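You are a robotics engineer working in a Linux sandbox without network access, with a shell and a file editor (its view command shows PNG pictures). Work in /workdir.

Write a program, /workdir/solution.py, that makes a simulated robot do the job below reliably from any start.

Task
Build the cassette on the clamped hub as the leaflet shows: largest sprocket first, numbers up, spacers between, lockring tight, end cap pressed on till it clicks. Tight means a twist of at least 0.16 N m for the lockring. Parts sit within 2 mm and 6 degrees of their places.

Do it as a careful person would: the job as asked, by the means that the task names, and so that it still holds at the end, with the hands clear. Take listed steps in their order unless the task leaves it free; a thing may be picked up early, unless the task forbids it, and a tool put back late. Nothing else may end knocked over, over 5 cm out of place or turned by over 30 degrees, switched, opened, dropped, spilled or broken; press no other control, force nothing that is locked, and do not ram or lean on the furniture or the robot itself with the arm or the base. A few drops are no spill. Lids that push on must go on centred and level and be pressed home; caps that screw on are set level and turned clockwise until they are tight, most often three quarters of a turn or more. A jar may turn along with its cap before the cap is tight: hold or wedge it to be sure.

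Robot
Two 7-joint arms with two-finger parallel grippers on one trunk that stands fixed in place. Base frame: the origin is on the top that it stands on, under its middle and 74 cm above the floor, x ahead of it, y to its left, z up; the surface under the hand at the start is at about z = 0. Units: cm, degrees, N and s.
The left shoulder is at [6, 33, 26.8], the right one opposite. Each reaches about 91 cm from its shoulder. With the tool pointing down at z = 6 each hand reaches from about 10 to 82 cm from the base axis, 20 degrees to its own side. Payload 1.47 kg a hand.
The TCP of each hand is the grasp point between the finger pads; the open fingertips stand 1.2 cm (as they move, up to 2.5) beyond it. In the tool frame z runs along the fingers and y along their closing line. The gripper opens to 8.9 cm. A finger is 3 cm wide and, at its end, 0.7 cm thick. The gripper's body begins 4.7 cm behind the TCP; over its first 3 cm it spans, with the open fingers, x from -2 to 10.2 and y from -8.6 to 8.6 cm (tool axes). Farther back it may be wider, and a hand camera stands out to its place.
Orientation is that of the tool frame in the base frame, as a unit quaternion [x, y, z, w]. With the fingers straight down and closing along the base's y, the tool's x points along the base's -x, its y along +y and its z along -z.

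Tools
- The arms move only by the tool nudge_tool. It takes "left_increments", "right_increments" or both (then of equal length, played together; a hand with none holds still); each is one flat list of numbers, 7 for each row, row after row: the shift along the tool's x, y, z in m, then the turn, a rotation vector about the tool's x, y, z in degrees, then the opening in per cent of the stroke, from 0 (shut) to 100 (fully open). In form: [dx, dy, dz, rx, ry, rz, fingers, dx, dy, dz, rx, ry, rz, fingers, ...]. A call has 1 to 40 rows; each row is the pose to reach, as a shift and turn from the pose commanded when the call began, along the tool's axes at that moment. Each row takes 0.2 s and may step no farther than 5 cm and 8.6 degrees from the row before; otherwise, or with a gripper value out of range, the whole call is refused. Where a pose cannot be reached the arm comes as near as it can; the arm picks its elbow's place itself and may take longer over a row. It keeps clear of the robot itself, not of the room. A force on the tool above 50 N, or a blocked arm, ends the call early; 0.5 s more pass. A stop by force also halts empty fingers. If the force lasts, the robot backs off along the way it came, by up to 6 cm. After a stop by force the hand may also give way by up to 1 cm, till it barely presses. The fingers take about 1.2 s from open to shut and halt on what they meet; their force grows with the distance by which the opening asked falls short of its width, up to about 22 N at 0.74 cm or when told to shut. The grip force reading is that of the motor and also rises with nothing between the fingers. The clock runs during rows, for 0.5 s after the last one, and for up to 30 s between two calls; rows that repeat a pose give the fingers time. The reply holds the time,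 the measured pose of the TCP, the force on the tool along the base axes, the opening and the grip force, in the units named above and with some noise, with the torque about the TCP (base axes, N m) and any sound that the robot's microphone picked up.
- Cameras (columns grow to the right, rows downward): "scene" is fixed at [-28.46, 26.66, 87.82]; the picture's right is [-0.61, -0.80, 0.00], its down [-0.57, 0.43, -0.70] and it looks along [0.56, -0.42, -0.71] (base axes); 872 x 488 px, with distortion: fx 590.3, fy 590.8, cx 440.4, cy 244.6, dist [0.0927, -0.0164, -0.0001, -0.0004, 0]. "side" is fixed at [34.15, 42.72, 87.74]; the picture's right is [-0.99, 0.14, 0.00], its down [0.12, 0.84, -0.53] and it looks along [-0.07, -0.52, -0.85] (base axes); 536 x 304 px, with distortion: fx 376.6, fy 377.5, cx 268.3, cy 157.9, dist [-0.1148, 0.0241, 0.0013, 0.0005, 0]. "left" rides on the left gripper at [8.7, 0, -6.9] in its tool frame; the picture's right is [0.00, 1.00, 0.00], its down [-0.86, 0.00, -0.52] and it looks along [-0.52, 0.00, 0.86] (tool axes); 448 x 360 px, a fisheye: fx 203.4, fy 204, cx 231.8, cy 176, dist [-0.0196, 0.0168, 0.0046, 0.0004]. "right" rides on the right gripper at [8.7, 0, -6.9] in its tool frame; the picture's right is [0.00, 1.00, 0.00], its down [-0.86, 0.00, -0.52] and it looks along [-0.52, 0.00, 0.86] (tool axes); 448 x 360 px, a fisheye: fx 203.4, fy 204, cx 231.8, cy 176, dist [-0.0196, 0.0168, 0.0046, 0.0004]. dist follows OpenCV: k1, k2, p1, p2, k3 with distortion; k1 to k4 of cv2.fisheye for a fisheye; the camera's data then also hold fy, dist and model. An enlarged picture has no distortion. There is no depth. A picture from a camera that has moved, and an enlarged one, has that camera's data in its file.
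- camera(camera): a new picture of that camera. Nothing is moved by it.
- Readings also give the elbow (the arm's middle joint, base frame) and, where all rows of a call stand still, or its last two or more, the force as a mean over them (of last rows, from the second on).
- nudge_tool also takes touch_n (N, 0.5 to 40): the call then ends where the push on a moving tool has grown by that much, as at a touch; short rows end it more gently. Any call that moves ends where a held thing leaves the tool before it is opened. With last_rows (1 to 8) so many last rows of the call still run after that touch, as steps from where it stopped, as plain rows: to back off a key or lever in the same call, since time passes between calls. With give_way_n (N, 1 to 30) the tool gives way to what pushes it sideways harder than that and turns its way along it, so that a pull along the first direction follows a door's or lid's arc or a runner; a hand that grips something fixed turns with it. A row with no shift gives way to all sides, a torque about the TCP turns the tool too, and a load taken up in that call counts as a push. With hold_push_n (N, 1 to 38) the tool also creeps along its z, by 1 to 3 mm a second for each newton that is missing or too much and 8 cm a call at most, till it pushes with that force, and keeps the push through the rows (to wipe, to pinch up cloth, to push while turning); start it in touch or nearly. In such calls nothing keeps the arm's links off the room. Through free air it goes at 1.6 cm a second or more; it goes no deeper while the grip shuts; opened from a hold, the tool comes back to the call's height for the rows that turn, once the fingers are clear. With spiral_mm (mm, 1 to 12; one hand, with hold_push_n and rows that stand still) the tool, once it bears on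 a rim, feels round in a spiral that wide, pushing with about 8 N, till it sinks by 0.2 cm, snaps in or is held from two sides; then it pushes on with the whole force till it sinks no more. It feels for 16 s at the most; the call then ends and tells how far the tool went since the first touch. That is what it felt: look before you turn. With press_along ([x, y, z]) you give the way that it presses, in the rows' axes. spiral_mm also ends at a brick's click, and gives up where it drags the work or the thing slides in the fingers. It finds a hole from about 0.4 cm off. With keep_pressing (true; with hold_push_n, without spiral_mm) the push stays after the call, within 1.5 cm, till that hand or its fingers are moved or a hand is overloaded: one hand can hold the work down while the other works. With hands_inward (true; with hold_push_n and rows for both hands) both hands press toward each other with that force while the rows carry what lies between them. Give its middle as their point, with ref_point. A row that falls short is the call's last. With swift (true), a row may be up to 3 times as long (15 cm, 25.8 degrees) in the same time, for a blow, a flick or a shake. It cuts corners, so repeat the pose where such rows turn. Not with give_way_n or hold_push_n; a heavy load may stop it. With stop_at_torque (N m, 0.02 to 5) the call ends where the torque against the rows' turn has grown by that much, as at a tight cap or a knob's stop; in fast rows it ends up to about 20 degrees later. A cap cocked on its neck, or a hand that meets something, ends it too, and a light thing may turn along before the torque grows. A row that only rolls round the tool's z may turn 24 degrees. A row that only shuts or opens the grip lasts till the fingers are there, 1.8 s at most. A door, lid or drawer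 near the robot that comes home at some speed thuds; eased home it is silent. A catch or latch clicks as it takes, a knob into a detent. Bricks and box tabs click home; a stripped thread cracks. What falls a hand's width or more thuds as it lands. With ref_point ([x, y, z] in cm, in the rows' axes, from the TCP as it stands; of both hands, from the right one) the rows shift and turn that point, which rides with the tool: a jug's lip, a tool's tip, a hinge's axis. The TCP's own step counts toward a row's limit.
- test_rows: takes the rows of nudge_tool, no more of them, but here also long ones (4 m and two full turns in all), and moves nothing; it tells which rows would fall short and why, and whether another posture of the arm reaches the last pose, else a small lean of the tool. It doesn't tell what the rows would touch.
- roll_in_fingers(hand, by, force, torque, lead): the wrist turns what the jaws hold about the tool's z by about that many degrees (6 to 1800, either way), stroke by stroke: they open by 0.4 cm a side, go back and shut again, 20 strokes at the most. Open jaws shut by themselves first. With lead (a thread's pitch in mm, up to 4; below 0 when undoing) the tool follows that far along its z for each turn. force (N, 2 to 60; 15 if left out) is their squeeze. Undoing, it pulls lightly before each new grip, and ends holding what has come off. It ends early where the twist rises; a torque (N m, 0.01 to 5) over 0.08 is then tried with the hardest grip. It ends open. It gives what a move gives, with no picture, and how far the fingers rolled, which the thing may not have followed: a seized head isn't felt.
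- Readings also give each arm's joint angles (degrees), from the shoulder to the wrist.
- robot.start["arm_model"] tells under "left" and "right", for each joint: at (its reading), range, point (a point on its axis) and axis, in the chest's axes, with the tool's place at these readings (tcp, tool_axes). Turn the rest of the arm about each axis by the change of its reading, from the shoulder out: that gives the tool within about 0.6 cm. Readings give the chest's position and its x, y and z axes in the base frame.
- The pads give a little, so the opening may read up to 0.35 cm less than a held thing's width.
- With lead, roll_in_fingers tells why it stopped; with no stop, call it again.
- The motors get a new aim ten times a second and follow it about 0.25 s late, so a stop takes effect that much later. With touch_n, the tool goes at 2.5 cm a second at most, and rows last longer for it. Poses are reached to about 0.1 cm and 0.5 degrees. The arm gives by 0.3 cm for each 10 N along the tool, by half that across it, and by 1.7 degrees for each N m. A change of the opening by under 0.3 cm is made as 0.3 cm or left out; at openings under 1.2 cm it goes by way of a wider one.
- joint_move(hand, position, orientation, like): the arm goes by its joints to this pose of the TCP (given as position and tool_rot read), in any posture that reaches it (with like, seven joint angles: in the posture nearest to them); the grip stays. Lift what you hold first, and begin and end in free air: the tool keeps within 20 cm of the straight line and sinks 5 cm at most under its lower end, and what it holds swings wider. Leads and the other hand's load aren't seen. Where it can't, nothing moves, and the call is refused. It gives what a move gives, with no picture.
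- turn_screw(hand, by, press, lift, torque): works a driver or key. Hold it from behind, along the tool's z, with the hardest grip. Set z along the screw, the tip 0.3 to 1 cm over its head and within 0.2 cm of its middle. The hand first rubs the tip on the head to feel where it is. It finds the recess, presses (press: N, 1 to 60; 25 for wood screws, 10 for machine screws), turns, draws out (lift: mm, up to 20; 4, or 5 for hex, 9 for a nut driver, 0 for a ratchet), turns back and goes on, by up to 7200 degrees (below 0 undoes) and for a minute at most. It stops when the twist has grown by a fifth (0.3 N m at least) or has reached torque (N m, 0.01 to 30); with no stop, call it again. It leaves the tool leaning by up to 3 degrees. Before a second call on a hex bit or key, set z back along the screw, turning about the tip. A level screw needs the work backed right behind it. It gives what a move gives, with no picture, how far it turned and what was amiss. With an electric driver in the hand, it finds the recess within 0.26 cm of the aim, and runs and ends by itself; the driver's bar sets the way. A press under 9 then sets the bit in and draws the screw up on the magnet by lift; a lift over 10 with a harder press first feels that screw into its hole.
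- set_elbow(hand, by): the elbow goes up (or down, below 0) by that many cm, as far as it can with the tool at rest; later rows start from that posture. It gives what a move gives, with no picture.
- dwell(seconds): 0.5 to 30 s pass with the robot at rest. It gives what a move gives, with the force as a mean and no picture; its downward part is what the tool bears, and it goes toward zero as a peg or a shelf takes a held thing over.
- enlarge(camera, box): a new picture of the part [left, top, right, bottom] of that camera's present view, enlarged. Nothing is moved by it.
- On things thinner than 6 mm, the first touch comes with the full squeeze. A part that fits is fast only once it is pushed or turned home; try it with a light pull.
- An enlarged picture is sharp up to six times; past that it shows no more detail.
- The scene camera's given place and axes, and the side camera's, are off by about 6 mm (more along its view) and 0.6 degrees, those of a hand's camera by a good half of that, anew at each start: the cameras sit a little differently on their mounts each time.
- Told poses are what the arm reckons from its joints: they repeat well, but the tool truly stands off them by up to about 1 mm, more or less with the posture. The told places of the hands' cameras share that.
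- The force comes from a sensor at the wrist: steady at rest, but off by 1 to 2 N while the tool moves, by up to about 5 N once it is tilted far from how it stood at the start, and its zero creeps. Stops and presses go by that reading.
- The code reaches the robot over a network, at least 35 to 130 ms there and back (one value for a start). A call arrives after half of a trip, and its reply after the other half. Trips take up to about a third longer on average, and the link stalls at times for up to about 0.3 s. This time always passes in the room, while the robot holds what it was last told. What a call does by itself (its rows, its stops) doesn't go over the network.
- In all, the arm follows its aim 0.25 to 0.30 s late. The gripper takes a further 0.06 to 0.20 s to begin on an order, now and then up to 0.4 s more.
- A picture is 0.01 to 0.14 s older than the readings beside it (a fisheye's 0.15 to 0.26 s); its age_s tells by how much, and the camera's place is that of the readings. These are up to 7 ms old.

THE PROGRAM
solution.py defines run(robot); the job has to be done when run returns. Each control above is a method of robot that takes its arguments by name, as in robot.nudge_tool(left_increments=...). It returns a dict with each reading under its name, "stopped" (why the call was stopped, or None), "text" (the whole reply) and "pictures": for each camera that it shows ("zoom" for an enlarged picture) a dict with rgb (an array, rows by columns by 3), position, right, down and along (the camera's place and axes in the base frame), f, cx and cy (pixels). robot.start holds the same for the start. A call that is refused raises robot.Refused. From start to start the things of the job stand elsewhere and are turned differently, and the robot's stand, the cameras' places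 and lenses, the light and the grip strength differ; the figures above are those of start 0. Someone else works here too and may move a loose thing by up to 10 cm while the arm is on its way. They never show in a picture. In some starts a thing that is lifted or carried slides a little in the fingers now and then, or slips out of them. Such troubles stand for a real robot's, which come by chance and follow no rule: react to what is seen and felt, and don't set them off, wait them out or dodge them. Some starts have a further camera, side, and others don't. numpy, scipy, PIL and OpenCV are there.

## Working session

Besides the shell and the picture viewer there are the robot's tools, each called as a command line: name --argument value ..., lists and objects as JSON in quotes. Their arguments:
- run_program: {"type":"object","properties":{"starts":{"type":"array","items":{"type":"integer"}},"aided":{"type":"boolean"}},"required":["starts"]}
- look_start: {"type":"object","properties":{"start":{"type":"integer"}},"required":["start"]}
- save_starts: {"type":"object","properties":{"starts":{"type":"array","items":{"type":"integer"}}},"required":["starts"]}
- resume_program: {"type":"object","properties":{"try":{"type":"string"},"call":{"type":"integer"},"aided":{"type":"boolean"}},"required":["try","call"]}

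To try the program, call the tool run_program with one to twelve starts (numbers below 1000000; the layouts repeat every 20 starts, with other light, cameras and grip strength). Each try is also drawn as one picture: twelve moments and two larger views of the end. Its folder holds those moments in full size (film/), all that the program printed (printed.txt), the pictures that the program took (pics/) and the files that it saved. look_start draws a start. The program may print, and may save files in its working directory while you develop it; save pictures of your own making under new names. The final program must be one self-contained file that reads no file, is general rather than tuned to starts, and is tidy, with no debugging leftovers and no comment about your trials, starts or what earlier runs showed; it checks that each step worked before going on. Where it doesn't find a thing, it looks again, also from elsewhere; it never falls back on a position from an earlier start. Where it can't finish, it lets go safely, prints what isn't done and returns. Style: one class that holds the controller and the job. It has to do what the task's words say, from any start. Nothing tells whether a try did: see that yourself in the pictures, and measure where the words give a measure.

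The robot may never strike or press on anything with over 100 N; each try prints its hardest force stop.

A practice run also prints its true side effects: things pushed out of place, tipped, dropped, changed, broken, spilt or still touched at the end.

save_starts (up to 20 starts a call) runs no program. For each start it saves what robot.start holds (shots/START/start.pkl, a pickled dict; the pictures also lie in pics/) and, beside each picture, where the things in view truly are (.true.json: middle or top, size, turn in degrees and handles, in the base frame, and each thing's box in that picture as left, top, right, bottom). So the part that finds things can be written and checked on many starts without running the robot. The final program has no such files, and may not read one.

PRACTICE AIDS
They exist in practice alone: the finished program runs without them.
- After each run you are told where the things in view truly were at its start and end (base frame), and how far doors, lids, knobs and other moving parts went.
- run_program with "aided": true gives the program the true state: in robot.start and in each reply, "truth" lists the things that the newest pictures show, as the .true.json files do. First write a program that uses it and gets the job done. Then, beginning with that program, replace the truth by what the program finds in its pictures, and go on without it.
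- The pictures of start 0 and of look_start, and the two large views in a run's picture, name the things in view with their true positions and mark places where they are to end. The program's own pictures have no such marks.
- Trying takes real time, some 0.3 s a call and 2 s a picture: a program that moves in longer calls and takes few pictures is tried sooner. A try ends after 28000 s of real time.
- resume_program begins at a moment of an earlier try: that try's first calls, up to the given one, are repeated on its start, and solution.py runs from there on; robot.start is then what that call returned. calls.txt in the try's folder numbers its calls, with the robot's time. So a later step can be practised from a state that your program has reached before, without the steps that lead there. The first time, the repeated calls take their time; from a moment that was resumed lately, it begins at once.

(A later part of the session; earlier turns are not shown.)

run_program --starts '[212,213,214,215,216,217,218,219,200,201,204,210]' --aided true

```text
start 212: the program crashed; ended at 714 s after 556 calls; force stops 0; side effects: none; picture: runs/042_start212/film.png
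truly, at the start (base frame, cm): spoke guard middle [45.1, -29.0, 7.7], turned -90.0 degrees; shiny thirty-two-tooth sprocket middle [45.1, 21.0, 7.3], turned -90.0 degrees; sprocket spacer middle [20.9, 6.5, 2.7], turned -88.0 degrees; shiny twenty-eight-tooth sprocket middle [40.3, -29.0, 6.5], turned -90.0 degrees; sprocket spacer middle [20.8, -12.8, 2.7], turned -101.0 degrees; shiny twenty-five-tooth sprocket middle [35.5, 21.0, 5.9], turned -90.0 degrees; sprocket spacer middle [27.2, 6.7, 2.7], turned -88.0 degrees; shiny twenty-two-tooth sprocket middle [40.2, 21.0, 5.3], turned -90.0 degrees; sprocket spacer middle [27.1, -14.0, 2.7], turned -101.0 degrees; shiny twenty-tooth sprocket middle [30.6, -29.0, 4.9], turned -90.0 degrees; sprocket spacer middle [33.6, 6.9, 2.7], turned -88.0 degrees; shiny eighteen-tooth sprocket middle [30.6, 21.0, 4.5], turned -90.0 degrees; sprocket spacer middle [33.4, -15.2, 2.7], turned -101.0 degrees; shiny sixteen-tooth sprocket middle [35.4, -29.0, 4.1], turned -90.0 degrees; sprocket spacer middle [40.0, 7.0, 2.7], turned -88.0 degrees; shiny fourteen-tooth sprocket middle [25.8, 21.0, 3.7], turned -90.0 degrees
truly, at the end (base frame, cm): spoke guard middle [35.8, -4.0, 10.4], turned -179.0 degrees; shiny thirty-two-tooth sprocket middle [35.8, -4.0, 10.9], turned -9.0 degrees; sprocket spacer middle [35.8, -4.0, 11.1], turned -109.0 degrees; shiny twenty-eight-tooth sprocket middle [35.8, -4.0, 11.3], turned -170.0 degrees; sprocket spacer middle [35.8, -4.0, 11.5], turned -38.0 degrees; shiny twenty-five-tooth sprocket middle [35.8, -4.0, 11.8], turned -170.0 degrees; sprocket spacer middle [35.5, -3.7, 14.8], turned -103.0 degrees; shiny twenty-two-tooth sprocket middle [40.2, 21.0, 5.3], turned -90.0 degrees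; sprocket spacer middle [34.3, -0.3, 12.0], turned -10.0 degrees; shiny twenty-tooth sprocket middle [30.6, -29.0, 4.9], turned -90.0 degrees; sprocket spacer middle [33.6, 6.9, 2.7], turned -88.0 degrees; shiny eighteen-tooth sprocket middle [30.6, 21.0, 4.5], turned -90.0 degrees; sprocket spacer middle [33.4, -15.2, 2.7], turned -101.0 degrees; shiny sixteen-tooth sprocket middle [35.4, -29.0, 4.1], turned -90.0 degrees; sprocket spacer middle [40.0, 7.0, 2.7], turned -88.0 degrees; shiny fourteen-tooth sprocket middle [25.7, 20.8, 3.7], turned -90.0 degrees
spacer 3: the spacer is not on the hub
spacer 3: the spacer is not on the hub
Traceback (most recent call last):
  File "solution.py", line 1599, in run
    ck=c.checkpoint; c.build()
                     ~~~~~~~^^
  File "solution.py", line 1533, in build
    while steps and self.persist(*steps[0]):
                    ~~~~~~~~~~~~^^^^^^^^^^^
  File "solution.py", line 1511, in persist
    step()
    ~~~~^^
  File "solution.py", line 1586, in fit_spacer
    super().fit_spacer(k)
    ~~~~~~~~~~~~~~~~~~^^^
  File "solution.py", line 1401, in fit_spacer
    if self.spacer_seated(hand, top):
       ~~~~~~~~~~~~~~~~~~^^^^^^^^^^^
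  File "solution.py", line 1577, in spacer_seated
    r=super().spacer_seated(hand,top)
  File "solution.py", line 897, in spacer_seated
    seen, _, share = self.locate(picture, rim[shows], middle, LEVEL, GREY, 0.15, free=(0, 1), reach=[3])
                     ~~~~~~~~~~~^^^^^^^^^^^^^^^^^^^^^^^^^^^^^^^^^^^^^^^^^^^^^^^^^^^^^^^^^^^^^^^^^^^^^^^^
  File "solution.py", line 754, in locate
    scores = [self.support(picture, model(twist * chosen[:, 5])[sparse] + (spots @ axes.T)[:, None, None], mix,
              ~~~~~~~~~~~~^^^^^^^^^^^^^^^^^^^^^^^^^^^^^^^^^^^^^^^^^^^^^^^^^^^^^^^^^^^^^^^^^^^^^^^^^^^^^^^^^^^^^
  File "solution.py", line 704, in support
    step = self.contrast(picture, middles + blur * across, middles - blur * across, mix)
  File "solution.py", line 698, in contrast
    step = np.nan_to_num(sample(picture["tone"], ahead) - sample(picture["tone"], behind)) @ np.transpose(mix)
                         ~~~~~~^^^^^^^^^^^^^^^^^^^^^^^^
  File "solution.py", line 148, in sample
    values = cv2.remap(image, grid, None, cv2.INTER_LINEAR, borderValue=(np.nan,) * 4)
cv2.error: OpenCV(4.12.0) /io/opencv/modules/imgproc/src/imgwarp.cpp:1703: error: (-215:Assertion failed) !_map1.empty() in function 'remap'

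start 213: the program ran to its end; ended at 1185 s after 880 calls; force stops 0; side effects: none; picture: runs/042_start213/film.png
truly, at the start (base frame, cm): spoke guard middle [36.4, -28.7, 7.7], turned -91.0 degrees; shiny thirty-two-tooth sprocket middle [36.7, 20.4, 7.3], turned -85.0 degrees; sprocket spacer middle [12.9, 8.4, 2.7], turned -91.0 degrees; shiny twenty-eight-tooth sprocket middle [31.5, -28.6, 6.5], turned -91.0 degrees; sprocket spacer middle [17.9, -15.7, 2.7], turned -93.0 degrees; shiny twenty-five-tooth sprocket middle [27.0, 19.6, 5.9], turned -85.0 degrees; sprocket spacer middle [19.3, 8.2, 2.7], turned -91.0 degrees; shiny twenty-two-tooth sprocket middle [31.8, 20.0, 5.3], turned -85.0 degrees; sprocket spacer middle [24.3, -16.0, 2.7], turned -93.0 degrees; shiny twenty-tooth sprocket middle [21.9, -28.3, 4.9], turned -91.0 degrees; sprocket spacer middle [25.7, 8.1, 2.7], turned -91.0 degrees; shiny eighteen-tooth sprocket middle [22.2, 19.2, 4.5], turned -85.0 degrees; sprocket spacer middle [30.7, -16.4, 2.7], turned -93.0 degrees; shiny sixteen-tooth sprocket middle [26.6, -28.5, 4.1], turned -91.0 degrees; sprocket spacer middle [32.1, 8.0, 2.7], turned -91.0 degrees; shiny fourteen-tooth sprocket middle [17.4, 18.9, 3.7], turned -85.0 degrees
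truly, at the end (base frame, cm): spoke guard middle [25.8, -4.0, 10.4], turned -23.0 degrees; shiny thirty-two-tooth sprocket middle [25.8, -4.0, 10.9], turned -11.0 degrees; sprocket spacer middle [25.7, -4.2, 14.3], turned -115.0 degrees; shiny twenty-eight-tooth sprocket middle [31.5, -28.6, 6.5], turned -91.0 degrees; sprocket spacer middle [25.2, -4.7, 14.2], turned -62.0 degrees; shiny twenty-five-tooth sprocket middle [27.0, 19.6, 5.9], turned -85.0 degrees; sprocket spacer middle [25.1, 0.0, 11.3], turned 163.0 degrees; shiny twenty-two-tooth sprocket middle [31.8, 20.0, 5.3], turned -85.0 degrees; sprocket spacer middle [24.3, -16.0, 2.7], turned -93.0 degrees; shiny twenty-tooth sprocket middle [21.9, -28.3, 4.9], turned -91.0 degrees; sprocket spacer middle [25.7, 8.1, 2.7], turned -91.0 degrees; shiny eighteen-tooth sprocket middle [22.2, 19.2, 4.5], turned -85.0 degrees; sprocket spacer middle [29.4, -2.7, 11.1], turned -47.0 degrees; shiny sixteen-tooth sprocket middle [26.7, -28.5, 4.1], turned -91.0 degrees; sprocket spacer middle [27.4, 1.4, 11.1], turned 55.0 degrees; shiny fourteen-tooth sprocket middle [17.4, 18.9, 3.7], turned -85.0 degrees
spacer 1: the spacer is not on the hub
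spacer 1: the spacer is not on the hub
spacer 1: the spacer is not on the hub
spacer 1: the spacer is not on the hub
spacer 1: the spacer is not on the hub
spacer 1: the spacer is not on the hub
Not done: spacer 1, 28-tooth sprocket, spacer 2, 25-tooth sprocket, spacer 3, 22-tooth sprocket, spacer 4, 20-tooth sprocket, spacer 5, 18-tooth sprocket, spacer 6, 16-tooth sprocket, spacer 7, 14-tooth sprocket, spacer 8, 12-tooth sprocket, lockring, end cap

start 214: the program ran to its end; ended at 1490 s after 1142 calls; force stops 0; side effects: none; picture: runs/042_start214/film.png
truly, at the start (base frame, cm): spoke guard middle [48.0, -8.2, 7.7], turned -90.0 degrees; shiny thirty-two-tooth sprocket middle [42.4, 40.8, 7.3], turned -85.0 degrees; sprocket spacer middle [18.8, 26.2, 2.7], turned -84.0 degrees; shiny twenty-eight-tooth sprocket middle [43.1, -8.2, 6.5], turned -90.0 degrees; sprocket spacer middle [22.9, 5.6, 2.7], turned -97.0 degrees; shiny twenty-five-tooth sprocket middle [32.8, 39.9, 5.9], turned -85.0 degrees; sprocket spacer middle [25.1, 26.9, 2.7], turned -84.0 degrees; shiny twenty-two-tooth sprocket middle [37.5, 40.3, 5.3], turned -85.0 degrees; sprocket spacer middle [29.2, 4.8, 2.7], turned -97.0 degrees; shiny twenty-tooth sprocket middle [33.5, -8.2, 4.9], turned -90.0 degrees; sprocket spacer middle [31.5, 27.6, 2.7], turned -84.0 degrees; shiny eighteen-tooth sprocket middle [27.9, 39.4, 4.5], turned -85.0 degrees; sprocket spacer middle [35.6, 4.0, 2.7], turned -97.0 degrees; shiny sixteen-tooth sprocket middle [38.2, -8.2, 4.1], turned -90.0 degrees; sprocket spacer middle [37.9, 28.3, 2.7], turned -84.0 degrees; shiny fourteen-tooth sprocket middle [23.1, 38.9, 3.7], turned -85.0 degrees
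truly, at the end (base frame, cm): spoke guard middle [35.8, 16.0, 10.4], turned 179.0 degrees; shiny thirty-two-tooth sprocket middle [35.8, 16.0, 10.9], turned -10.0 degrees; sprocket spacer middle [23.0, 7.8, 1.8], turned 173.0 degrees; shiny twenty-eight-tooth sprocket middle [35.8, 16.0, 11.3], turned -10.0 degrees; shiny twenty-five-tooth sprocket middle [35.8, 16.0, 11.8], turned -10.0 degrees; shiny twenty-two-tooth sprocket middle [35.8, 16.0, 12.2], turned -10.0 degrees; shiny twenty-tooth sprocket middle [35.8, 16.0, 12.6], turned -10.0 degrees; shiny eighteen-tooth sprocket middle [35.8, 16.0, 13.3], turned 30.0 degrees; sprocket spacer middle [35.8, 16.0, 12.8], turned -96.0 degrees; shiny sixteen-tooth sprocket middle [38.2, -8.0, 4.1], turned -90.0 degrees; sprocket spacer middle [14.3, 24.0, 0.1], turned -19.0 degrees; shiny fourteen-tooth sprocket middle [22.7, 38.7, 3.7], turned -84.0 degrees; shiny twelve-tooth sprocket middle [28.5, -8.1, 3.3], turned -90.0 degrees; lockring middle [20.4, 19.0, 0.7], turned -110.0 degrees; axle end cap middle [26.9, 15.4, 1.0], turned 23.0 degrees; amber reflector middle [38.0, -50.3, 4.1], turned 0.0 degrees
spacer 5: the spacer is not on the hub
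spacer 5: the spacer is not on the hub
spacer 5: the spacer is not on the hub
18-tooth sprocket: the plate does not go home
spacer 6: the fingers met something on their way to the part
spacer 6: the fingers met something on their way to the part
spacer 6: the pegged spacer is not where it was seen
spacer 6: the fingers met something on their way to the part
spacer 6: the pegged spacer is not where it was seen
spacer 6: the fingers met something on their way to the part
Not done: spacer 6, 16-tooth sprocket, spacer 7, 14-tooth sprocket, spacer 8, 12-tooth sprocket, lockring, end cap

start 215: the program ran to its end; ended at 1843 s after 1304 calls; force stops 0; side effects: none; picture: runs/042_start215/film.png
truly, at the start (base frame, cm): spoke guard middle [43.4, -14.0, 7.7], turned -89.0 degrees; shiny thirty-two-tooth sprocket middle [42.6, 35.6, 7.3], turned -88.0 degrees; sprocket spacer middle [20.4, 21.5, 2.7], turned -85.0 degrees; shiny twenty-eight-tooth sprocket middle [38.5, -14.1, 6.5], turned -89.0 degrees; sprocket spacer middle [22.0, -2.6, 2.7], turned -89.0 degrees; shiny twenty-five-tooth sprocket middle [33.0, 35.3, 5.9], turned -88.0 degrees; sprocket spacer middle [26.8, 22.1, 2.7], turned -85.0 degrees; shiny twenty-two-tooth sprocket middle [37.7, 35.5, 5.3], turned -88.0 degrees; sprocket spacer middle [28.4, -2.4, 2.7], turned -89.0 degrees; shiny twenty-tooth sprocket middle [28.9, -14.3, 4.9], turned -89.0 degrees; sprocket spacer middle [33.2, 22.6, 2.7], turned -85.0 degrees; shiny eighteen-tooth sprocket middle [28.1, 35.2, 4.5], turned -88.0 degrees; sprocket spacer middle [34.8, -2.2, 2.7], turned -89.0 degrees; shiny sixteen-tooth sprocket middle [33.6, -14.2, 4.1], turned -89.0 degrees; sprocket spacer middle [39.6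, 23.2, 2.7], turned -85.0 degrees; shiny fourteen-tooth sprocket middle [23.3, 35.0, 3.7], turned -88.0 degrees
truly, at the end (base frame, cm): spoke guard middle [30.8, 11.0, 10.4], turned 178.0 degrees; shiny thirty-two-tooth sprocket middle [30.8, 11.0, 10.9], turned -10.0 degrees; sprocket spacer middle [30.8, 11.0, 12.8], turned -125.0 degrees; shiny twenty-eight-tooth sprocket middle [30.8, 11.0, 11.3], turned -170.0 degrees; sprocket spacer middle [31.2, 16.1, 11.1], turned 34.0 degrees; shiny twenty-five-tooth sprocket middle [30.8, 11.0, 11.8], turned -50.0 degrees; sprocket spacer middle [30.8, 11.0, 13.2], turned -121.0 degrees; shiny twenty-two-tooth sprocket middle [30.8, 11.0, 12.2], turned -10.0 degrees; sprocket spacer middle [30.8, 11.0, 12.4], turned -49.0 degrees; shiny twenty-tooth sprocket middle [30.8, 11.0, 12.6], turned -170.0 degrees; sprocket spacer middle [31.4, 11.9, 14.4], turned -82.0 degrees; shiny eighteen-tooth sprocket middle [30.8, 11.0, 13.0], turned -50.0 degrees; shiny sixteen-tooth sprocket middle [30.7, 10.8, 14.7], turned -15.0 degrees; sprocket spacer middle [30.8, 11.0, 11.1], turned -106.0 degrees; shiny fourteen-tooth sprocket middle [22.7, 35.2, 3.7], turned -88.0 degrees; sprocket spacer middle [30.8, 11.0, 12.0], turned -47.0 degrees
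spacer 1: the spacer is not on the hub
spacer 6: dropped
16-tooth sprocket: the plate does not go home
16-tooth sprocket: the plate does not go home
16-tooth sprocket: the plate does not go home
16-tooth sprocket: the plate does not go home
16-tooth sprocket: the plate does not go home
16-tooth sprocket: the plate does not go home
Not done: 16-tooth sprocket, spacer 7, 14-tooth sprocket, spacer 8, 12-tooth sprocket, lockring, end cap

start 216: the program ran to its end; ended at 1236 s after 947 calls; force stops 1, the hardest at 56 N; side effects: none; picture: runs/042_start216/film.png
truly, at the start (base frame, cm): spoke guard middle [40.2, -38.4, 7.7], turned -85.0 degrees; shiny thirty-two-tooth sprocket middle [45.1, 11.0, 7.3], turned -90.0 degrees; sprocket spacer middle [26.9, -0.9, 2.7], turned -90.0 degrees; shiny twenty-eight-tooth sprocket middle [35.3, -38.7, 6.5], turned -85.0 degrees; sprocket spacer middle [24.8, -25.5, 2.7], turned -83.0 degrees; shiny twenty-five-tooth sprocket middle [35.5, 11.0, 5.9], turned -90.0 degrees; sprocket spacer middle [33.3, -0.9, 2.7], turned -90.0 degrees; shiny twenty-two-tooth sprocket middle [40.2, 11.0, 5.3], turned -90.0 degrees; sprocket spacer middle [31.1, -24.8, 2.7], turned -83.0 degrees; shiny twenty-tooth sprocket middle [25.7, -39.5, 4.9], turned -85.0 degrees; sprocket spacer middle [39.7, -0.9, 2.7], turned -90.0 degrees; shiny eighteen-tooth sprocket middle [30.6, 11.0, 4.5], turned -90.0 degrees; sprocket spacer middle [37.5, -24.0, 2.7], turned -83.0 degrees; shiny sixteen-tooth sprocket middle [30.5, -39.1, 4.1], turned -85.0 degrees; sprocket spacer middle [46.1, -0.8, 2.7], turned -90.0 degrees; shiny fourteen-tooth sprocket middle [25.8, 11.0, 3.7], turned -90.0 degrees
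truly, at the end (base frame, cm): spoke guard middle [35.8, -14.0, 10.4], turned -37.0 degrees; shiny thirty-two-tooth sprocket middle [35.8, -14.0, 10.9], turned -10.0 degrees; sprocket spacer middle [30.9, -4.6, 0.8], turned 11.0 degrees; shiny twenty-eight-tooth sprocket middle [35.8, -14.0, 11.3], turned -171.0 degrees; sprocket spacer middle [35.8, -14.0, 11.5], turned -95.0 degrees; shiny twenty-five-tooth sprocket middle [35.8, -14.0, 11.8], turned -10.0 degrees; sprocket spacer middle [35.8, -14.0, 12.4], turned -88.0 degrees; shiny twenty-two-tooth sprocket middle [35.8, -14.0, 12.2], turned -10.0 degrees; sprocket spacer middle [35.8, -14.0, 12.8], turned -65.0 degrees; shiny twenty-tooth sprocket middle [35.8, -14.0, 12.6], turned -10.0 degrees; sprocket spacer middle [35.8, -14.0, 12.0], turned -109.0 degrees; shiny eighteen-tooth sprocket middle [35.8, -14.0, 13.0], turned -10.0 degrees; sprocket spacer middle [35.7, -14.2, 14.1], turned -63.0 degrees; shiny sixteen-tooth sprocket middle [30.5, -39.1, 4.1], turned -85.0 degrees; sprocket spacer middle [35.8, -14.0, 11.1], turned -111.0 degrees; shiny fourteen-tooth sprocket middle [25.9, 11.0, 3.7], turned -90.0 degrees
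spacer 2: the spacer is not on the hub
spacer 5: dropped
spacer 6: the spacer is not on the hub
spacer 6: the pegged spacer is not where it was seen
spacer 6: the spacer is not where it was seen
spacer 6: the spacer is not where it was seen
spacer 6: the spacer is not where it was seen
spacer 6: the spacer is not where it was seen
Not done: spacer 6, 16-tooth sprocket, spacer 7, 14-tooth sprocket, spacer 8, 12-tooth sprocket, lockring, end cap

start 217: the program ran to its end; ended at 1254 s after 987 calls; force stops 0; side effects: none; picture: runs/042_start217/film.png
truly, at the start (base frame, cm): spoke guard middle [37.4, -23.7, 7.7], turned -92.0 degrees; shiny thirty-two-tooth sprocket middle [39.0, 24.8, 7.3], turned -92.0 degrees; sprocket spacer middle [18.1, 13.2, 2.7], turned -95.0 degrees; shiny twenty-eight-tooth sprocket middle [32.5, -23.5, 6.5], turned -92.0 degrees; sprocket spacer middle [12.1, -12.8, 2.7], turned -82.0 degrees; shiny twenty-five-tooth sprocket middle [29.3, 25.0, 5.9], turned -92.0 degrees; sprocket spacer middle [24.4, 12.7, 2.7], turned -95.0 degrees; shiny twenty-two-tooth sprocket middle [34.1, 24.9, 5.3], turned -92.0 degrees; sprocket spacer middle [18.5, -11.9, 2.7], turned -82.0 degrees; shiny twenty-tooth sprocket middle [22.9, -23.2, 4.9], turned -92.0 degrees; sprocket spacer middle [30.8, 12.1, 2.7], turned -95.0 degrees; shiny eighteen-tooth sprocket middle [24.5, 25.2, 4.5], turned -92.0 degrees; sprocket spacer middle [24.8, -11.1, 2.7], turned -82.0 degrees; shiny sixteen-tooth sprocket middle [27.6, -23.4, 4.1], turned -92.0 degrees; sprocket spacer middle [37.2, 11.6, 2.7], turned -95.0 degrees; shiny fourteen-tooth sprocket middle [19.6, 25.3, 3.7], turned -92.0 degrees
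truly, at the end (base frame, cm): spoke guard middle [30.8, 1.0, 10.4], turned -162.0 degrees; shiny thirty-two-tooth sprocket middle [30.8, 1.0, 10.9], turned -130.0 degrees; sprocket spacer middle [30.8, 1.0, 11.5], turned -135.0 degrees; shiny twenty-eight-tooth sprocket middle [30.8, 1.0, 11.3], turned -9.0 degrees; sprocket spacer middle [30.8, 1.0, 12.0], turned -67.0 degrees; shiny twenty-five-tooth sprocket middle [30.8, 1.0, 11.8], turned -170.0 degrees; sprocket spacer middle [45.2, -0.4, 0.1], turned -77.0 degrees; shiny twenty-two-tooth sprocket middle [30.8, 1.0, 12.4], turned -130.0 degrees; sprocket spacer middle [30.8, 1.0, 11.1], turned -2.0 degrees; shiny twenty-tooth sprocket middle [22.9, -23.2, 4.9], turned -92.0 degrees; sprocket spacer middle [30.2, 0.6, 14.3], turned -78.0 degrees; shiny eighteen-tooth sprocket middle [24.5, 25.2, 4.5], turned -92.0 degrees; sprocket spacer middle [30.8, 1.0, 12.2], turned -62.0 degrees; shiny sixteen-tooth sprocket middle [27.6, -23.4, 4.1], turned -92.0 degrees; sprocket spacer middle [30.3, 0.6, 14.1], turned -90.0 degrees; shiny fourteen-tooth sprocket middle [19.6, 25.3, 3.7], turned -92.0 degrees
spacer 3: the spacer is not on the hub
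spacer 4: the spacer is not on the hub
spacer 4: the spacer is not on the hub
spacer 4: the spacer is not on the hub
spacer 4: the spacer is not on the hub
spacer 4: the pegged spacer is not where it was seen
spacer 4: the fingers met something on their way to the part
Not done: spacer 4, 20-tooth sprocket, spacer 5, 18-tooth sprocket, spacer 6, 16-tooth sprocket, spacer 7, 14-tooth sprocket, spacer 8, 12-tooth sprocket, lockring, end cap

start 218: the program ran to its end; ended at 1874 s after 1267 calls; force stops 1, the hardest at 50 N; side effects: none; picture: runs/042_start218/film.png
truly, at the start (base frame, cm): spoke guard middle [44.9, -8.3, 7.7], turned -87.0 degrees; shiny thirty-two-tooth sprocket middle [41.8, 39.6, 7.3], turned -92.0 degrees; sprocket spacer middle [25.7, 28.8, 2.7], turned -90.0 degrees; shiny twenty-eight-tooth sprocket middle [40.1, -8.5, 6.5], turned -87.0 degrees; sprocket spacer middle [24.2, 3.9, 2.7], turned -87.0 degrees; shiny twenty-five-tooth sprocket middle [32.1, 39.9, 5.9], turned -92.0 degrees; sprocket spacer middle [32.1, 28.8, 2.7], turned -90.0 degrees; shiny twenty-two-tooth sprocket middle [36.9, 39.8, 5.3], turned -92.0 degrees; sprocket spacer middle [30.5, 4.2, 2.7], turned -87.0 degrees; shiny twenty-tooth sprocket middle [30.5, -9.0, 4.9], turned -87.0 degrees; sprocket spacer middle [38.5, 28.8, 2.7], turned -90.0 degrees; shiny eighteen-tooth sprocket middle [27.3, 40.1, 4.5], turned -92.0 degrees; sprocket spacer middle [36.9, 4.5, 2.7], turned -87.0 degrees; shiny sixteen-tooth sprocket middle [35.2, -8.7, 4.1], turned -87.0 degrees; sprocket spacer middle [44.9, 28.8, 2.7], turned -90.0 degrees; shiny fourteen-tooth sprocket middle [22.4, 40.3, 3.7], turned -92.0 degrees
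truly, at the end (base frame, cm): spoke guard middle [35.8, 16.0, 10.4], turned 169.0 degrees; shiny thirty-two-tooth sprocket middle [35.8, 16.0, 10.9], turned -10.0 degrees; sprocket spacer middle [33.3, 10.8, 11.5], turned 79.0 degrees; shiny twenty-eight-tooth sprocket middle [35.8, 16.0, 11.3], turned -10.0 degrees; sprocket spacer middle [35.8, 16.0, 11.6], turned -40.0 degrees; shiny twenty-five-tooth sprocket middle [35.8, 16.0, 11.9], turned -10.0 degrees; sprocket spacer middle [34.3, 11.8, 11.8], turned -3.0 degrees; shiny twenty-two-tooth sprocket middle [36.9, 39.8, 5.3], turned -92.0 degrees; sprocket spacer middle [30.6, 4.2, 2.7], turned -87.0 degrees; shiny twenty-tooth sprocket middle [30.5, -9.0, 4.9], turned -87.0 degrees; sprocket spacer middle [33.0, 32.4, 2.7], turned 92.0 degrees; shiny eighteen-tooth sprocket middle [27.3, 40.1, 4.5], turned -92.0 degrees; sprocket spacer middle [36.9, 4.5, 2.7], turned -87.0 degrees; shiny sixteen-tooth sprocket middle [35.2, -8.7, 4.1], turned -87.0 degrees; sprocket spacer middle [35.8, 16.0, 11.1], turned -106.0 degrees; shiny fourteen-tooth sprocket middle [22.4, 40.3, 3.7], turned -92.0 degrees
spacer 2: the spacer is not on the hub
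spacer 2: the spacer is not on the hub
spacer 2: the spacer is not on the hub
spacer 2: the spacer is not on the hub
25-tooth sprocket: the plate does not go onto the splines
25-tooth sprocket: the plate does not go home
25-tooth sprocket: the plate does not go home
25-tooth sprocket: the plate does not go home
25-tooth sprocket: the plate does not go home
25-tooth sprocket: the plate does not go home
Not done: 25-tooth sprocket, spacer 3, 22-tooth sprocket, spacer 4, 20-tooth sprocket, spacer 5, 18-tooth sprocket, spacer 6, 16-tooth sprocket, spacer 7, 14-tooth sprocket, spacer 8, 12-tooth sprocket, lockring, end cap

start 219: the program ran to its end; ended at 1121 s after 878 calls; force stops 0; side effects: none; picture: runs/042_start219/film.png
truly, at the start (base frame, cm): spoke guard middle [40.6, -28.9, 7.7], turned -96.0 degrees; shiny thirty-two-tooth sprocket middle [43.1, 21.0, 7.3], turned -90.0 degrees; sprocket spacer middle [21.3, 6.6, 2.7], turned -87.0 degrees; shiny twenty-eight-tooth sprocket middle [35.7, -28.4, 6.5], turned -96.0 degrees; sprocket spacer middle [21.6, -13.3, 2.7], turned -96.0 degrees; shiny twenty-five-tooth sprocket middle [33.4, 20.9, 5.9], turned -90.0 degrees; sprocket spacer middle [27.6, 6.9, 2.7], turned -87.0 degrees; shiny twenty-two-tooth sprocket middle [38.2, 20.9, 5.3], turned -90.0 degrees; sprocket spacer middle [28.0, -14.0, 2.7], turned -96.0 degrees; shiny twenty-tooth sprocket middle [26.1, -27.5, 4.9], turned -96.0 degrees; sprocket spacer middle [34.0, 7.3, 2.7], turned -87.0 degrees; shiny eighteen-tooth sprocket middle [28.6, 20.9, 4.5], turned -90.0 degrees; sprocket spacer middle [34.4, -14.7, 2.7], turned -96.0 degrees; shiny sixteen-tooth sprocket middle [30.9, -27.9, 4.1], turned -96.0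 degrees; sprocket spacer middle [40.4, 7.6, 2.7], turned -87.0 degrees; shiny fourteen-tooth sprocket middle [23.8, 20.8, 3.7], turned -90.0 degrees
truly, at the end (base frame, cm): spoke guard middle [30.8, -4.0, 10.4], turned -147.0 degrees; shiny thirty-two-tooth sprocket middle [30.8, -4.0, 10.9], turned -10.0 degrees; sprocket spacer middle [30.2, -3.5, 14.3], turned -86.0 degrees; shiny twenty-eight-tooth sprocket middle [35.7, -28.4, 6.5], turned -96.0 degrees; sprocket spacer middle [27.4, -1.8, 11.1], turned -59.0 degrees; shiny twenty-five-tooth sprocket middle [33.4, 20.9, 5.9], turned -90.0 degrees; sprocket spacer middle [30.2, -3.6, 14.6], turned -116.0 degrees; shiny twenty-two-tooth sprocket middle [38.2, 20.9, 5.3], turned -90.0 degrees; sprocket spacer middle [28.0, -14.0, 2.7], turned -96.0 degrees; shiny twenty-tooth sprocket middle [26.1, -27.5, 4.9], turned -96.0 degrees; sprocket spacer middle [35.1, -4.0, 11.1], turned -42.0 degrees; shiny eighteen-tooth sprocket middle [28.6, 21.0, 4.5], turned -89.0 degrees; sprocket spacer middle [34.3, -14.7, 2.7], turned -96.0 degrees; shiny sixteen-tooth sprocket middle [30.9, -27.9, 4.1], turned -96.0 degrees; sprocket spacer middle [30.5, -3.8, 14.0], turned -97.0 degrees; shiny fourteen-tooth sprocket middle [23.6, 20.7, 3.7], turned -89.0 degrees
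spacer 1: the spacer is not on the hub
spacer 1: the spacer is not on the hub
spacer 1: the spacer is not on the hub
spacer 1: the spacer is not on the hub
spacer 1: the spacer is not on the hub
spacer 1: the spacer is not on the hub
Not done: spacer 1, 28-tooth sprocket, spacer 2, 25-tooth sprocket, spacer 3, 22-tooth sprocket, spacer 4, 20-tooth sprocket, spacer 5, 18-tooth sprocket, spacer 6, 16-tooth sprocket, spacer 7, 14-tooth sprocket, spacer 8, 12-tooth sprocket, lockring, end cap

start 200: the program ran to its end; ended at 1202 s after 948 calls; force stops 0; side effects: none; picture: runs/042_start200/film.png
truly, at the start (base frame, cm): spoke guard middle [35.1, -34.0, 7.7], turned -90.0 degrees; shiny thirty-two-tooth sprocket middle [37.6, 15.8, 7.3], turned -90.0 degrees; sprocket spacer middle [12.4, 4.3, 2.7], turned -90.0 degrees; shiny twenty-eight-tooth sprocket middle [30.3, -34.0, 6.5], turned -90.0 degrees; sprocket spacer middle [11.9, -20.6, 2.7], turned -93.0 degrees; shiny twenty-five-tooth sprocket middle [27.9, 15.8, 5.9], turned -90.0 degrees; sprocket spacer middle [18.8, 4.2, 2.7], turned -90.0 degrees; shiny twenty-two-tooth sprocket middle [32.7, 15.8, 5.3], turned -90.0 degrees; sprocket spacer middle [18.3, -20.9, 2.7], turned -93.0 degrees; shiny twenty-tooth sprocket middle [20.6, -34.0, 4.9], turned -90.0 degrees; sprocket spacer middle [25.2, 4.2, 2.7], turned -90.0 degrees; shiny eighteen-tooth sprocket middle [23.1, 15.7, 4.5], turned -90.0 degrees; sprocket spacer middle [24.7, -21.2, 2.7], turned -93.0 degrees; shiny sixteen-tooth sprocket middle [25.4, -34.0, 4.1], turned -90.0 degrees; sprocket spacer middle [31.6, 4.2, 2.7], turned -90.0 degrees; shiny fourteen-tooth sprocket middle [18.2, 15.7, 3.7], turned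 -90.0 degrees
truly, at the end (base frame, cm): spoke guard middle [25.8, -9.0, 10.4], turned -31.0 degrees; shiny thirty-two-tooth sprocket middle [25.8, -9.0, 10.9], turned -10.0 degrees; sprocket spacer middle [25.8, -9.0, 11.5], turned -90.0 degrees; shiny twenty-eight-tooth sprocket middle [25.8, -9.0, 11.3], turned -130.0 degrees; sprocket spacer middle [25.8, -9.0, 13.7], turned -30.0 degrees; shiny twenty-five-tooth sprocket middle [25.8, -9.0, 11.8], turned -10.0 degrees; sprocket spacer middle [25.8, -9.0, 11.1], turned -91.0 degrees; shiny twenty-two-tooth sprocket middle [25.8, -9.0, 12.2], turned -10.0 degrees; sprocket spacer middle [25.8, -9.0, 13.2], turned -34.0 degrees; shiny twenty-tooth sprocket middle [25.8, -9.0, 12.6], turned -10.0 degrees; sprocket spacer middle [25.8, -9.0, 12.0], turned -105.0 degrees; shiny eighteen-tooth sprocket middle [25.8, -9.0, 13.0], turned -130.0 degrees; sprocket spacer middle [25.8, -9.0, 12.8], turned -99.0 degrees; shiny sixteen-tooth sprocket middle [25.8, -9.0, 13.4], turned -50.0 degrees; sprocket spacer middle [30.1, 1.2, 1.5], turned -108.0 degrees; shiny fourteen-tooth sprocket middle [25.8, -9.0, 13.9], turned -130.0 degrees
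spacer 3: the spacer is not on the hub
spacer 8: the spacer is not where it was seen
spacer 8: the pegged spacer is not where it was seen
spacer 8: the spacer is not where it was seen
spacer 8: the pegged spacer is not where it was seen
spacer 8: the spacer is not where it was seen
spacer 8: the pegged spacer is not where it was seen
Not done: spacer 8, 12-tooth sprocket, lockring, end cap

start 201: the program ran to its end; ended at 1784 s after 1261 calls; force stops 0; side effects: none; picture: runs/042_start201/film.png
truly, at the start (base frame, cm): spoke guard middle [40.5, -13.3, 7.7], turned -86.0 degrees; shiny thirty-two-tooth sprocket middle [40.0, 34.8, 7.3], turned -88.0 degrees; sprocket spacer middle [20.8, 23.5, 2.7], turned -92.0 degrees; shiny twenty-eight-tooth sprocket middle [35.7, -13.6, 6.5], turned -86.0 degrees; sprocket spacer middle [22.4, -1.2, 2.7], turned -83.0 degrees; shiny twenty-five-tooth sprocket middle [30.4, 34.4, 5.9], turned -88.0 degrees; sprocket spacer middle [27.2, 23.4, 2.7], turned -92.0 degrees; shiny twenty-two-tooth sprocket middle [35.1, 34.6, 5.3], turned -88.0 degrees; sprocket spacer middle [28.8, -0.4, 2.7], turned -83.0 degrees; shiny twenty-tooth sprocket middle [26.1, -14.2, 4.9], turned -86.0 degrees; sprocket spacer middle [33.6, 23.2, 2.7], turned -92.0 degrees; shiny eighteen-tooth sprocket middle [25.5, 34.2, 4.5], turned -88.0 degrees; sprocket spacer middle [35.1, 0.4, 2.7], turned -83.0 degrees; shiny sixteen-tooth sprocket middle [30.8, -13.9, 4.1], turned -86.0 degrees; sprocket spacer middle [40.0, 23.0, 2.7], turned -92.0 degrees; shiny fourteen-tooth sprocket middle [20.7, 33.9, 3.7], turned -88.0 degrees
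truly, at the end (base frame, cm): spoke guard middle [30.8, 11.0, 10.4], turned -152.0 degrees; shiny thirty-two-tooth sprocket middle [30.8, 11.0, 10.9], turned -10.0 degrees; sprocket spacer middle [30.8, 11.0, 12.5], turned 165.0 degrees; shiny twenty-eight-tooth sprocket middle [30.8, 11.0, 11.3], turned -10.0 degrees; sprocket spacer middle [30.8, 11.0, 11.1], turned -45.0 degrees; shiny twenty-five-tooth sprocket middle [30.8, 11.0, 11.8], turned -50.0 degrees; sprocket spacer middle [30.2, 6.7, 12.0], turned -23.0 degrees; shiny twenty-two-tooth sprocket middle [30.8, 11.0, 12.7], turned -10.0 degrees; sprocket spacer middle [28.8, -0.5, 2.7], turned -83.0 degrees; shiny twenty-tooth sprocket middle [26.1, -14.2, 4.9], turned -86.0 degrees; sprocket spacer middle [30.8, 11.0, 12.2], turned -118.0 degrees; shiny eighteen-tooth sprocket middle [25.5, 34.1, 4.5], turned -88.0 degrees; sprocket spacer middle [35.1, 0.3, 2.7], turned -83.0 degrees; shiny sixteen-tooth sprocket middle [30.8, -13.9, 4.1], turned -86.0 degrees; sprocket spacer middle [30.8, 11.0, 11.5], turned -110.0 degrees; shiny fourteen-tooth sprocket middle [20.6, 34.1, 3.7], turned -88.0 degrees
spacer 3: the spacer is not on the hub
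spacer 3: the spacer is not on the hub
spacer 3: the spacer is not on the hub
22-tooth sprocket: the plate does not go onto the splines
22-tooth sprocket: the plate does not go home
22-tooth sprocket: the plate does not go home
22-tooth sprocket: the plate does not go home
22-tooth sprocket: the plate does not go home
22-tooth sprocket: the plate does not go home
Not done: 22-tooth sprocket, spacer 4, 20-tooth sprocket, spacer 5, 18-tooth sprocket, spacer 6, 16-tooth sprocket, spacer 7, 14-tooth sprocket, spacer 8, 12-tooth sprocket, lockring, end cap

start 204: the program ran to its end; ended at 1806 s after 1316 calls; force stops 0; side effects: none; picture: runs/042_start204/film.png
truly, at the start (base frame, cm): spoke guard middle [47.5, -8.3, 7.7], turned -91.0 degrees; shiny thirty-two-tooth sprocket middle [45.1, 41.0, 7.3], turned -90.0 degrees; sprocket spacer middle [25.8, 27.0, 2.7], turned -84.0 degrees; shiny twenty-eight-tooth sprocket middle [42.6, -8.2, 6.5], turned -91.0 degrees; sprocket spacer middle [23.6, 5.1, 2.7], turned -86.0 degrees; shiny twenty-five-tooth sprocket middle [35.5, 41.0, 5.9], turned -90.0 degrees; sprocket spacer middle [32.2, 27.7, 2.7], turned -84.0 degrees; shiny twenty-two-tooth sprocket middle [40.2, 41.0, 5.3], turned -90.0 degrees; sprocket spacer middle [30.0, 5.6, 2.7], turned -86.0 degrees; shiny twenty-tooth sprocket middle [33.0, -8.1, 4.9], turned -91.0 degrees; sprocket spacer middle [38.5, 28.4, 2.7], turned -84.0 degrees; shiny eighteen-tooth sprocket middle [30.6, 41.0, 4.5], turned -90.0 degrees; sprocket spacer middle [36.4, 6.0, 2.7], turned -86.0 degrees; shiny sixteen-tooth sprocket middle [37.7, -8.1, 4.1], turned -91.0 degrees; sprocket spacer middle [44.9, 29.0, 2.7], turned -84.0 degrees; shiny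 fourteen-tooth sprocket middle [25.8, 41.0, 3.7], turned -90.0 degrees
truly, at the end (base frame, cm): spoke guard middle [35.8, 16.0, 10.4], turned 180.0 degrees; shiny thirty-two-tooth sprocket middle [35.8, 16.0, 10.9], turned -10.0 degrees; sprocket spacer middle [35.8, 16.0, 12.0], turned -106.0 degrees; shiny twenty-eight-tooth sprocket middle [35.8, 16.0, 11.3], turned -10.0 degrees; sprocket spacer middle [35.8, 16.0, 11.5], turned -67.0 degrees; shiny twenty-five-tooth sprocket middle [35.8, 16.0, 11.8], turned -10.0 degrees; sprocket spacer middle [26.2, 27.4, 2.6], turned -76.0 degrees; shiny twenty-two-tooth sprocket middle [35.8, 16.0, 12.4], turned -10.0 degrees; sprocket spacer middle [35.8, 16.0, 12.6], turned -73.0 degrees; shiny twenty-tooth sprocket middle [35.8, 16.0, 12.8], turned -10.0 degrees; sprocket spacer middle [35.8, 16.0, 13.1], turned -104.0 degrees; shiny eighteen-tooth sprocket middle [35.8, 16.0, 13.3], turned -49.0 degrees; sprocket spacer middle [35.8, 16.0, 13.5], turned -86.0 degrees; shiny sixteen-tooth sprocket middle [35.8, 16.0, 13.7], turned -10.0 degrees; sprocket spacer middle [35.8, 16.0, 11.1], turned -103.0 degrees; shiny fourteen-tooth sprocket middle [26.0, 41.1, 3.7], turned -90.0 degrees
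spacer 3: the spacer is not on the hub
22-tooth sprocket: the plate does not go home
22-tooth sprocket: the plate does not go home
20-tooth sprocket: the plate does not go home
spacer 6: dropped
spacer 7: the spacer is not where it was seen
spacer 7: the pegged spacer is not where it was seen
spacer 7: the spacer is not where it was seen
spacer 7: the pegged spacer is not where it was seen
spacer 7: the spacer is not where it was seen
spacer 7: the pegged spacer is not where it was seen
Not done: spacer 7, 14-tooth sprocket, spacer 8, 12-tooth sprocket, lockring, end cap

start 210: the program ran to its end; ended at 1706 s after 1237 calls; force stops 0; side effects: none; picture: runs/042_start210/film.png
truly, at the start (base frame, cm): spoke guard middle [47.2, -20.3, 7.7], turned -90.0 degrees; shiny thirty-two-tooth sprocket middle [39.8, 29.9, 7.3], turned -88.0 degrees; sprocket spacer middle [15.3, 17.6, 2.7], turned -87.0 degrees; shiny twenty-eight-tooth sprocket middle [42.4, -20.2, 6.5], turned -90.0 degrees; sprocket spacer middle [22.6, -7.2, 2.7], turned -82.0 degrees; shiny twenty-five-tooth sprocket middle [30.1, 29.6, 5.9], turned -88.0 degrees; sprocket spacer middle [21.7, 18.0, 2.7], turned -87.0 degrees; shiny twenty-two-tooth sprocket middle [34.9, 29.7, 5.3], turned -88.0 degrees; sprocket spacer middle [29.0, -6.4, 2.7], turned -82.0 degrees; shiny twenty-tooth sprocket middle [32.7, -20.2, 4.9], turned -90.0 degrees; sprocket spacer middle [28.0, 18.3, 2.7], turned -87.0 degrees; shiny eighteen-tooth sprocket middle [25.2, 29.4, 4.5], turned -88.0 degrees; sprocket spacer middle [35.3, -5.5, 2.7], turned -82.0 degrees; shiny sixteen-tooth sprocket middle [37.5, -20.2, 4.1], turned -90.0 degrees; sprocket spacer middle [34.4, 18.6, 2.7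], turned -87.0 degrees; shiny fourteen-tooth sprocket middle [20.4, 29.3, 3.7], turned -88.0 degrees
truly, at the end (base frame, cm): spoke guard middle [35.8, 6.2, 10.8], turned -177.0 degrees; shiny thirty-two-tooth sprocket middle [35.8, 6.0, 11.0], turned -130.0 degrees; sprocket spacer middle [35.8, 6.0, 13.6], turned -124.0 degrees; shiny twenty-eight-tooth sprocket middle [35.8, 6.0, 11.4], turned -170.0 degrees; sprocket spacer middle [35.8, 6.0, 11.2], turned -42.0 degrees; shiny twenty-five-tooth sprocket middle [35.8, 6.0, 12.1], turned -10.0 degrees; sprocket spacer middle [35.8, 6.0, 11.7], turned -70.0 degrees; shiny twenty-two-tooth sprocket middle [35.8, 6.0, 12.6], turned -10.0 degrees; sprocket spacer middle [35.8, 6.0, 11.9], turned -82.0 degrees; shiny twenty-tooth sprocket middle [35.8, 6.0, 13.0], turned -10.0 degrees; sprocket spacer middle [35.8, 6.0, 12.8], turned -109.0 degrees; shiny eighteen-tooth sprocket middle [35.8, 6.0, 13.4], turned -130.0 degrees; sprocket spacer middle [35.0, -1.8, 0.8], turned -45.0 degrees; shiny sixteen-tooth sprocket middle [35.8, 6.0, 13.8], turned -50.0 degrees; sprocket spacer middle [35.8, 6.0, 12.3], turned -108.0 degrees; shiny fourteen-tooth sprocket middle [20.3, 29.5, 3.7], turned -88.0 degrees
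spacer 2: the spacer is not on the hub
spacer 6: dropped
16-tooth sprocket: the plate does not go home
16-tooth sprocket: the plate does not go home
16-tooth sprocket: the plate does not go home
16-tooth sprocket: the plate does not go home
16-tooth sprocket: the plate does not go home
16-tooth sprocket: the plate does not go home
Not done: 16-tooth sprocket, spacer 7, 14-tooth sprocket, spacer 8, 12-tooth sprocket, lockring, end cap
```

```bash
cd /workdir; for r in runs/042_*; do echo "== ${r: -3}"; grep -E "BIAS|VERDICT|spacer seated|STEP spacer|TROUBLE" $r/log.txt | python3 -c "
import sys,re
out=''
for l in sys.stdin:
    if 'STEP' in l: out+='\n'+l.split()[-1]+':'
    elif 'BIAS' in l:
        v=[float(x) for x in re.findall(r'-?\d+\.\d+',l)]; out+=' B%.2f'%((v[0]**2+v[1]**2)**.5)
    elif 'seated' in l: sh=l.split()[-1]
    elif 'VERDICT' in l:
        w=l.split(); out+=' %s(%s|%s,%d)'%(w[2][0],sh,w[4],float(w[6]))
    elif 'TROUBLE' in l: out+=' X'
print('\n'.join(out.strip().split('\n')[:9]))"; done | cut -c1-170
```

```text
== 200
1: F(0.68|-0.01,0) T(0.86|-0.01,0)
2: T(0.75|-0.04,0)
3: B0.40 F(0.25|2.03,45) F(0.39|2.03,43) F(0.59|2.03,44) F(0.04|2.03,42) F(0.04|-0.47,0) F(0.0|-0.47,0) X
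3: T(0.86|0.03,0)
4: T(0.75|-0.41,0)
5: B0.10 F(0.61|-0.04,0) T(0.76|-0.04,0)
6: F(0.68|-0.08,0) T(1.0|-0.08,0)
7: B0.15 F(0.59|-0.02,0) F(0.7|-0.02,0) T(0.76|-0.02,0)
8: B0.15 X
== 201
1: T(0.79|-0.01,0)
2: T(1.0|-0.04,0)
3: B0.15 F(0.11|-0.47,0) F(0.32|-0.47,0) F(0.39|-0.47,0) F(0.24|-0.47,0) F(0.04|-0.47,0) F(0.14|-0.47,0) X
3: F(0.52|2.83,6) F(0.31|2.83,11) F(0.46|2.83,11) F(0.21|2.83,11) F(0.21|2.72,47) F(0.32|2.83,52) X
3: F(0.35|2.83,7) F(0.28|2.72,8) F(0.36|2.83,8) F(0.25|2.83,9) F(0.21|2.33,23) F(0.32|2.33,22) X
3: F(0.46|2.93,3) F(0.41|2.93,10) F(0.5|2.93,12) T(0.79|2.33,34) X X X X X X
== 204
1: F(0.66|-0.01,0) T(0.86|-0.01,0)
2: T(0.72|-0.04,0)
3: B0.40 F(0.32|2.03,35) F(0.32|2.03,35) F(0.18|2.03,34) F(0.14|2.03,34) F(0.29|2.12,19) F(0.29|2.12,19) X
3: T(0.86|0.03,0) X X
4: B0.10 F(0.28|1.59,12) F(0.28|1.59,12) F(0.11|1.59,11) F(0.1|1.59,11) T(0.93|0.29,0) X
5: T(0.96|0.25,0)
6: X
6: T(0.97|0.22,0)
7: B0.16 X
== 210
1: T(0.75|-0.01,0)
2: B0.25 F(0.32|2.46,45) F(0.32|2.46,45) F(0.38|2.56,39) F(0.14|2.56,39) F(0.18|2.56,18) F(0.21|2.56,18) X
2: T(0.82|0.26,0)
3: T(0.93|0.22,0)
4: T(1.0|0.29,0)
5: T(0.93|-0.25,0)
6: B0.11 X
6: F(0.69|0.32,4) T(0.96|0.32,4) X X X X X X
== 212
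1: T(0.83|-0.01,0)
2: T(0.72|-0.04,0)
3: B0.15 F(0.21|-0.47,0) F(0.18|-0.47,0) F(0.18|-0.47,0) F(0.21|-0.47,0) F(0.46|-0.47,0) F(0.14|-0.47,0) X
3: F(0.34|2.93,4) F(0.18|2.93,9) F(0.21|2.93,7) F(0.45|2.93,13) F(0.57|1.93,83) F(0.21|1.93,90) X
3:
== 213
1: B0.25 X
1: F(0.25|3.8,1) F(0.46|3.8,2) F(0.31|3.7,10) F(0.18|3.8,24) X
1: F(0.21|3.8,6) F(0.29|3.49,31) F(0.24|3.49,31) F(0.18|3.39,36) F(0.29|3.09,39) F(0.39|3.09,40) X
1: F(0.29|3.8,1) F(0.39|3.8,4) F(0.31|3.8,4) F(0.29|3.8,6) F(0.36|3.2,44) F(0.28|3.2,44) X
1: F(0.31|3.89,8) F(0.21|3.49,41) F(0.41|3.3,38) F(0.21|3.2,37) F(0.36|3.2,33) F(0.36|3.3,37) X
1: F(0.25|3.89,9) F(0.36|3.39,20) F(0.24|3.2,19) F(0.32|3.2,24) F(0.39|3.2,27) F(0.36|3.2,27) X
== 214
1: T(0.71|-0.01,0)
2: T(0.86|-0.04,0)
3: B0.10 T(0.71|-0.47,0)
4: T(0.83|-0.01,0)
5: B0.15 F(0.5|1.25,21) F(0.39|1.25,21) F(0.25|1.25,22) F(0.21|1.25,22) F(0.64|1.15,34) F(0.29|1.15,34) X
5: F(0.46|1.96,6) F(0.5|1.96,9) F(0.29|1.96,9) F(0.21|1.85,11) F(0.57|1.96,8) F(0.57|1.96,8) X
5: F(0.28|1.85,42) F(0.54|1.85,51) F(0.54|1.85,47) F(0.57|1.85,47) F(0.68|1.75,64) F(0.5|1.35,43) X
5: T(0.86|0.25,0) X
6: X
== 215
1: B0.40 F(0.36|2.99,34) F(0.31|2.89,42) F(0.18|2.99,42) F(0.18|2.99,45) X
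1: T(0.71|-0.01,0)
2: T(0.82|-0.04,0)
3: T(1.0|-0.47,0)
4: F(0.69|-0.01,0) T(0.82|-0.01,0)
5: T(0.72|-0.04,0)
6: B0.10 X
6: F(0.41|1.92,90) F(0.55|1.52,50) F(0.46|1.52,50) F(0.38|1.92,84) T(0.75|1.52,50) X X X X X X
== 216
1: T(0.71|-0.01,0)
2: B0.25 F(0.46|2.46,46) F(0.29|2.46,46) F(0.31|2.46,44) F(0.36|2.46,44) F(0.46|2.46,35) F(0.31|2.46,35) X
2: F(0.32|3.26,4) F(0.18|3.16,20) F(0.28|3.16,19) F(0.14|3.16,19) T(0.71|-0.04,0)
3: T(0.71|0.03,0)
4: T(1.0|-0.01,0)
5: X
5: T(0.75|-0.04,0)
6: B0.40 F(0.38|0.82,26) F(0.43|0.82,26) F(0.36|0.82,26) F(0.43|0.82,26) F(0.68|0.82,25) F(0.5|0.82,25) X
6: X
== 217
1: T(1.0|-0.01,0)
2: T(0.86|-0.04,0)
3: B0.25 F(0.25|2.12,19) F(0.17|2.12,18) F(0.14|2.12,18) F(0.18|2.12,18) F(0.14|2.12,21) F(0.21|2.12,18) X
3: T(0.86|0.22,0)
4: B0.25 F(0.36|-0.21,0) F(0.32|-0.21,0) F(0.18|-0.21,0) F(0.21|-0.21,0) F(0.24|-0.21,0) F(0.11|-0.21,0) X
4: F(0.21|2.29,27) F(0.36|2.09,67) F(0.5|2.09,67) F(0.43|2.09,67) F(0.25|-0.21,0) F(0.29|-0.21,0) X
4: F(0.14|1.89,41) F(0.36|1.89,42) F(0.32|1.89,42) F(0.43|1.89,42) F(0.5|1.79,41) F(0.21|1.79,41) X
4: F(0.21|2.49,12) F(0.24|1.99,38) F(0.11|1.99,37) F(0.36|1.99,37) F(0.54|1.89,36) F(0.46|1.89,36) X
4: X
== 218
1: T(0.86|-0.01,0)
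2: B0.10 F(0.21|2.46,35) F(0.21|2.46,35) F(0.43|2.46,35) F(0.04|2.46,37) F(0.14|2.46,43) F(0.14|2.46,43) X
2: F(0.37|3.26,6) F(0.25|3.26,6) F(0.31|3.36,12) F(0.18|3.26,23) F(0.21|2.46,41) F(0.29|2.46,41) X
2: F(0.32|2.46,36) F(0.29|2.46,36) F(0.29|2.46,36) F(0.21|2.46,35) F(0.29|2.46,36) F(0.36|2.46,35) X
2: F(0.29|3.56,34) F(0.39|3.36,28) F(0.21|3.36,27) F(0.32|2.46,32) F(0.29|2.46,32) F(0.31|2.46,34) X
2: T(0.71|3.06,26) X X X X X X
== 219
1: B0.10 F(0.1|2.89,34) F(0.18|2.89,35) F(0.18|2.89,35) F(0.14|2.89,35) F(0.11|2.99,37) F(0.17|2.99,37) X
1: F(0.07|2.89,34) F(0.14|2.89,35) F(0.14|2.89,35) F(0.28|2.89,35) F(0.18|2.89,24) F(0.14|2.89,23) X
1: F(0.24|3.7,13) F(0.21|3.7,13) F(0.25|3.7,13) F(0.14|3.7,13) F(0.14|3.2,25) F(0.04|3.2,26) X
1: F(0.23|3.8,9) F(0.14|3.89,14) F(0.11|3.49,21) F(0.14|3.39,23) F(0.21|3.49,42) F(0.28|3.39,41) X
1: F(0.14|3.89,8) F(0.21|3.2,29) F(0.11|3.2,33) F(0.17|3.2,33) F(0.25|3.2,35) F(0.21|3.2,35) X
1: F(0.21|3.89,5) F(0.31|3.49,34) F(0.29|3.49,34) F(0.18|3.49,33) F(0.14|3.59,39) F(0.03|3.49,36) X
```

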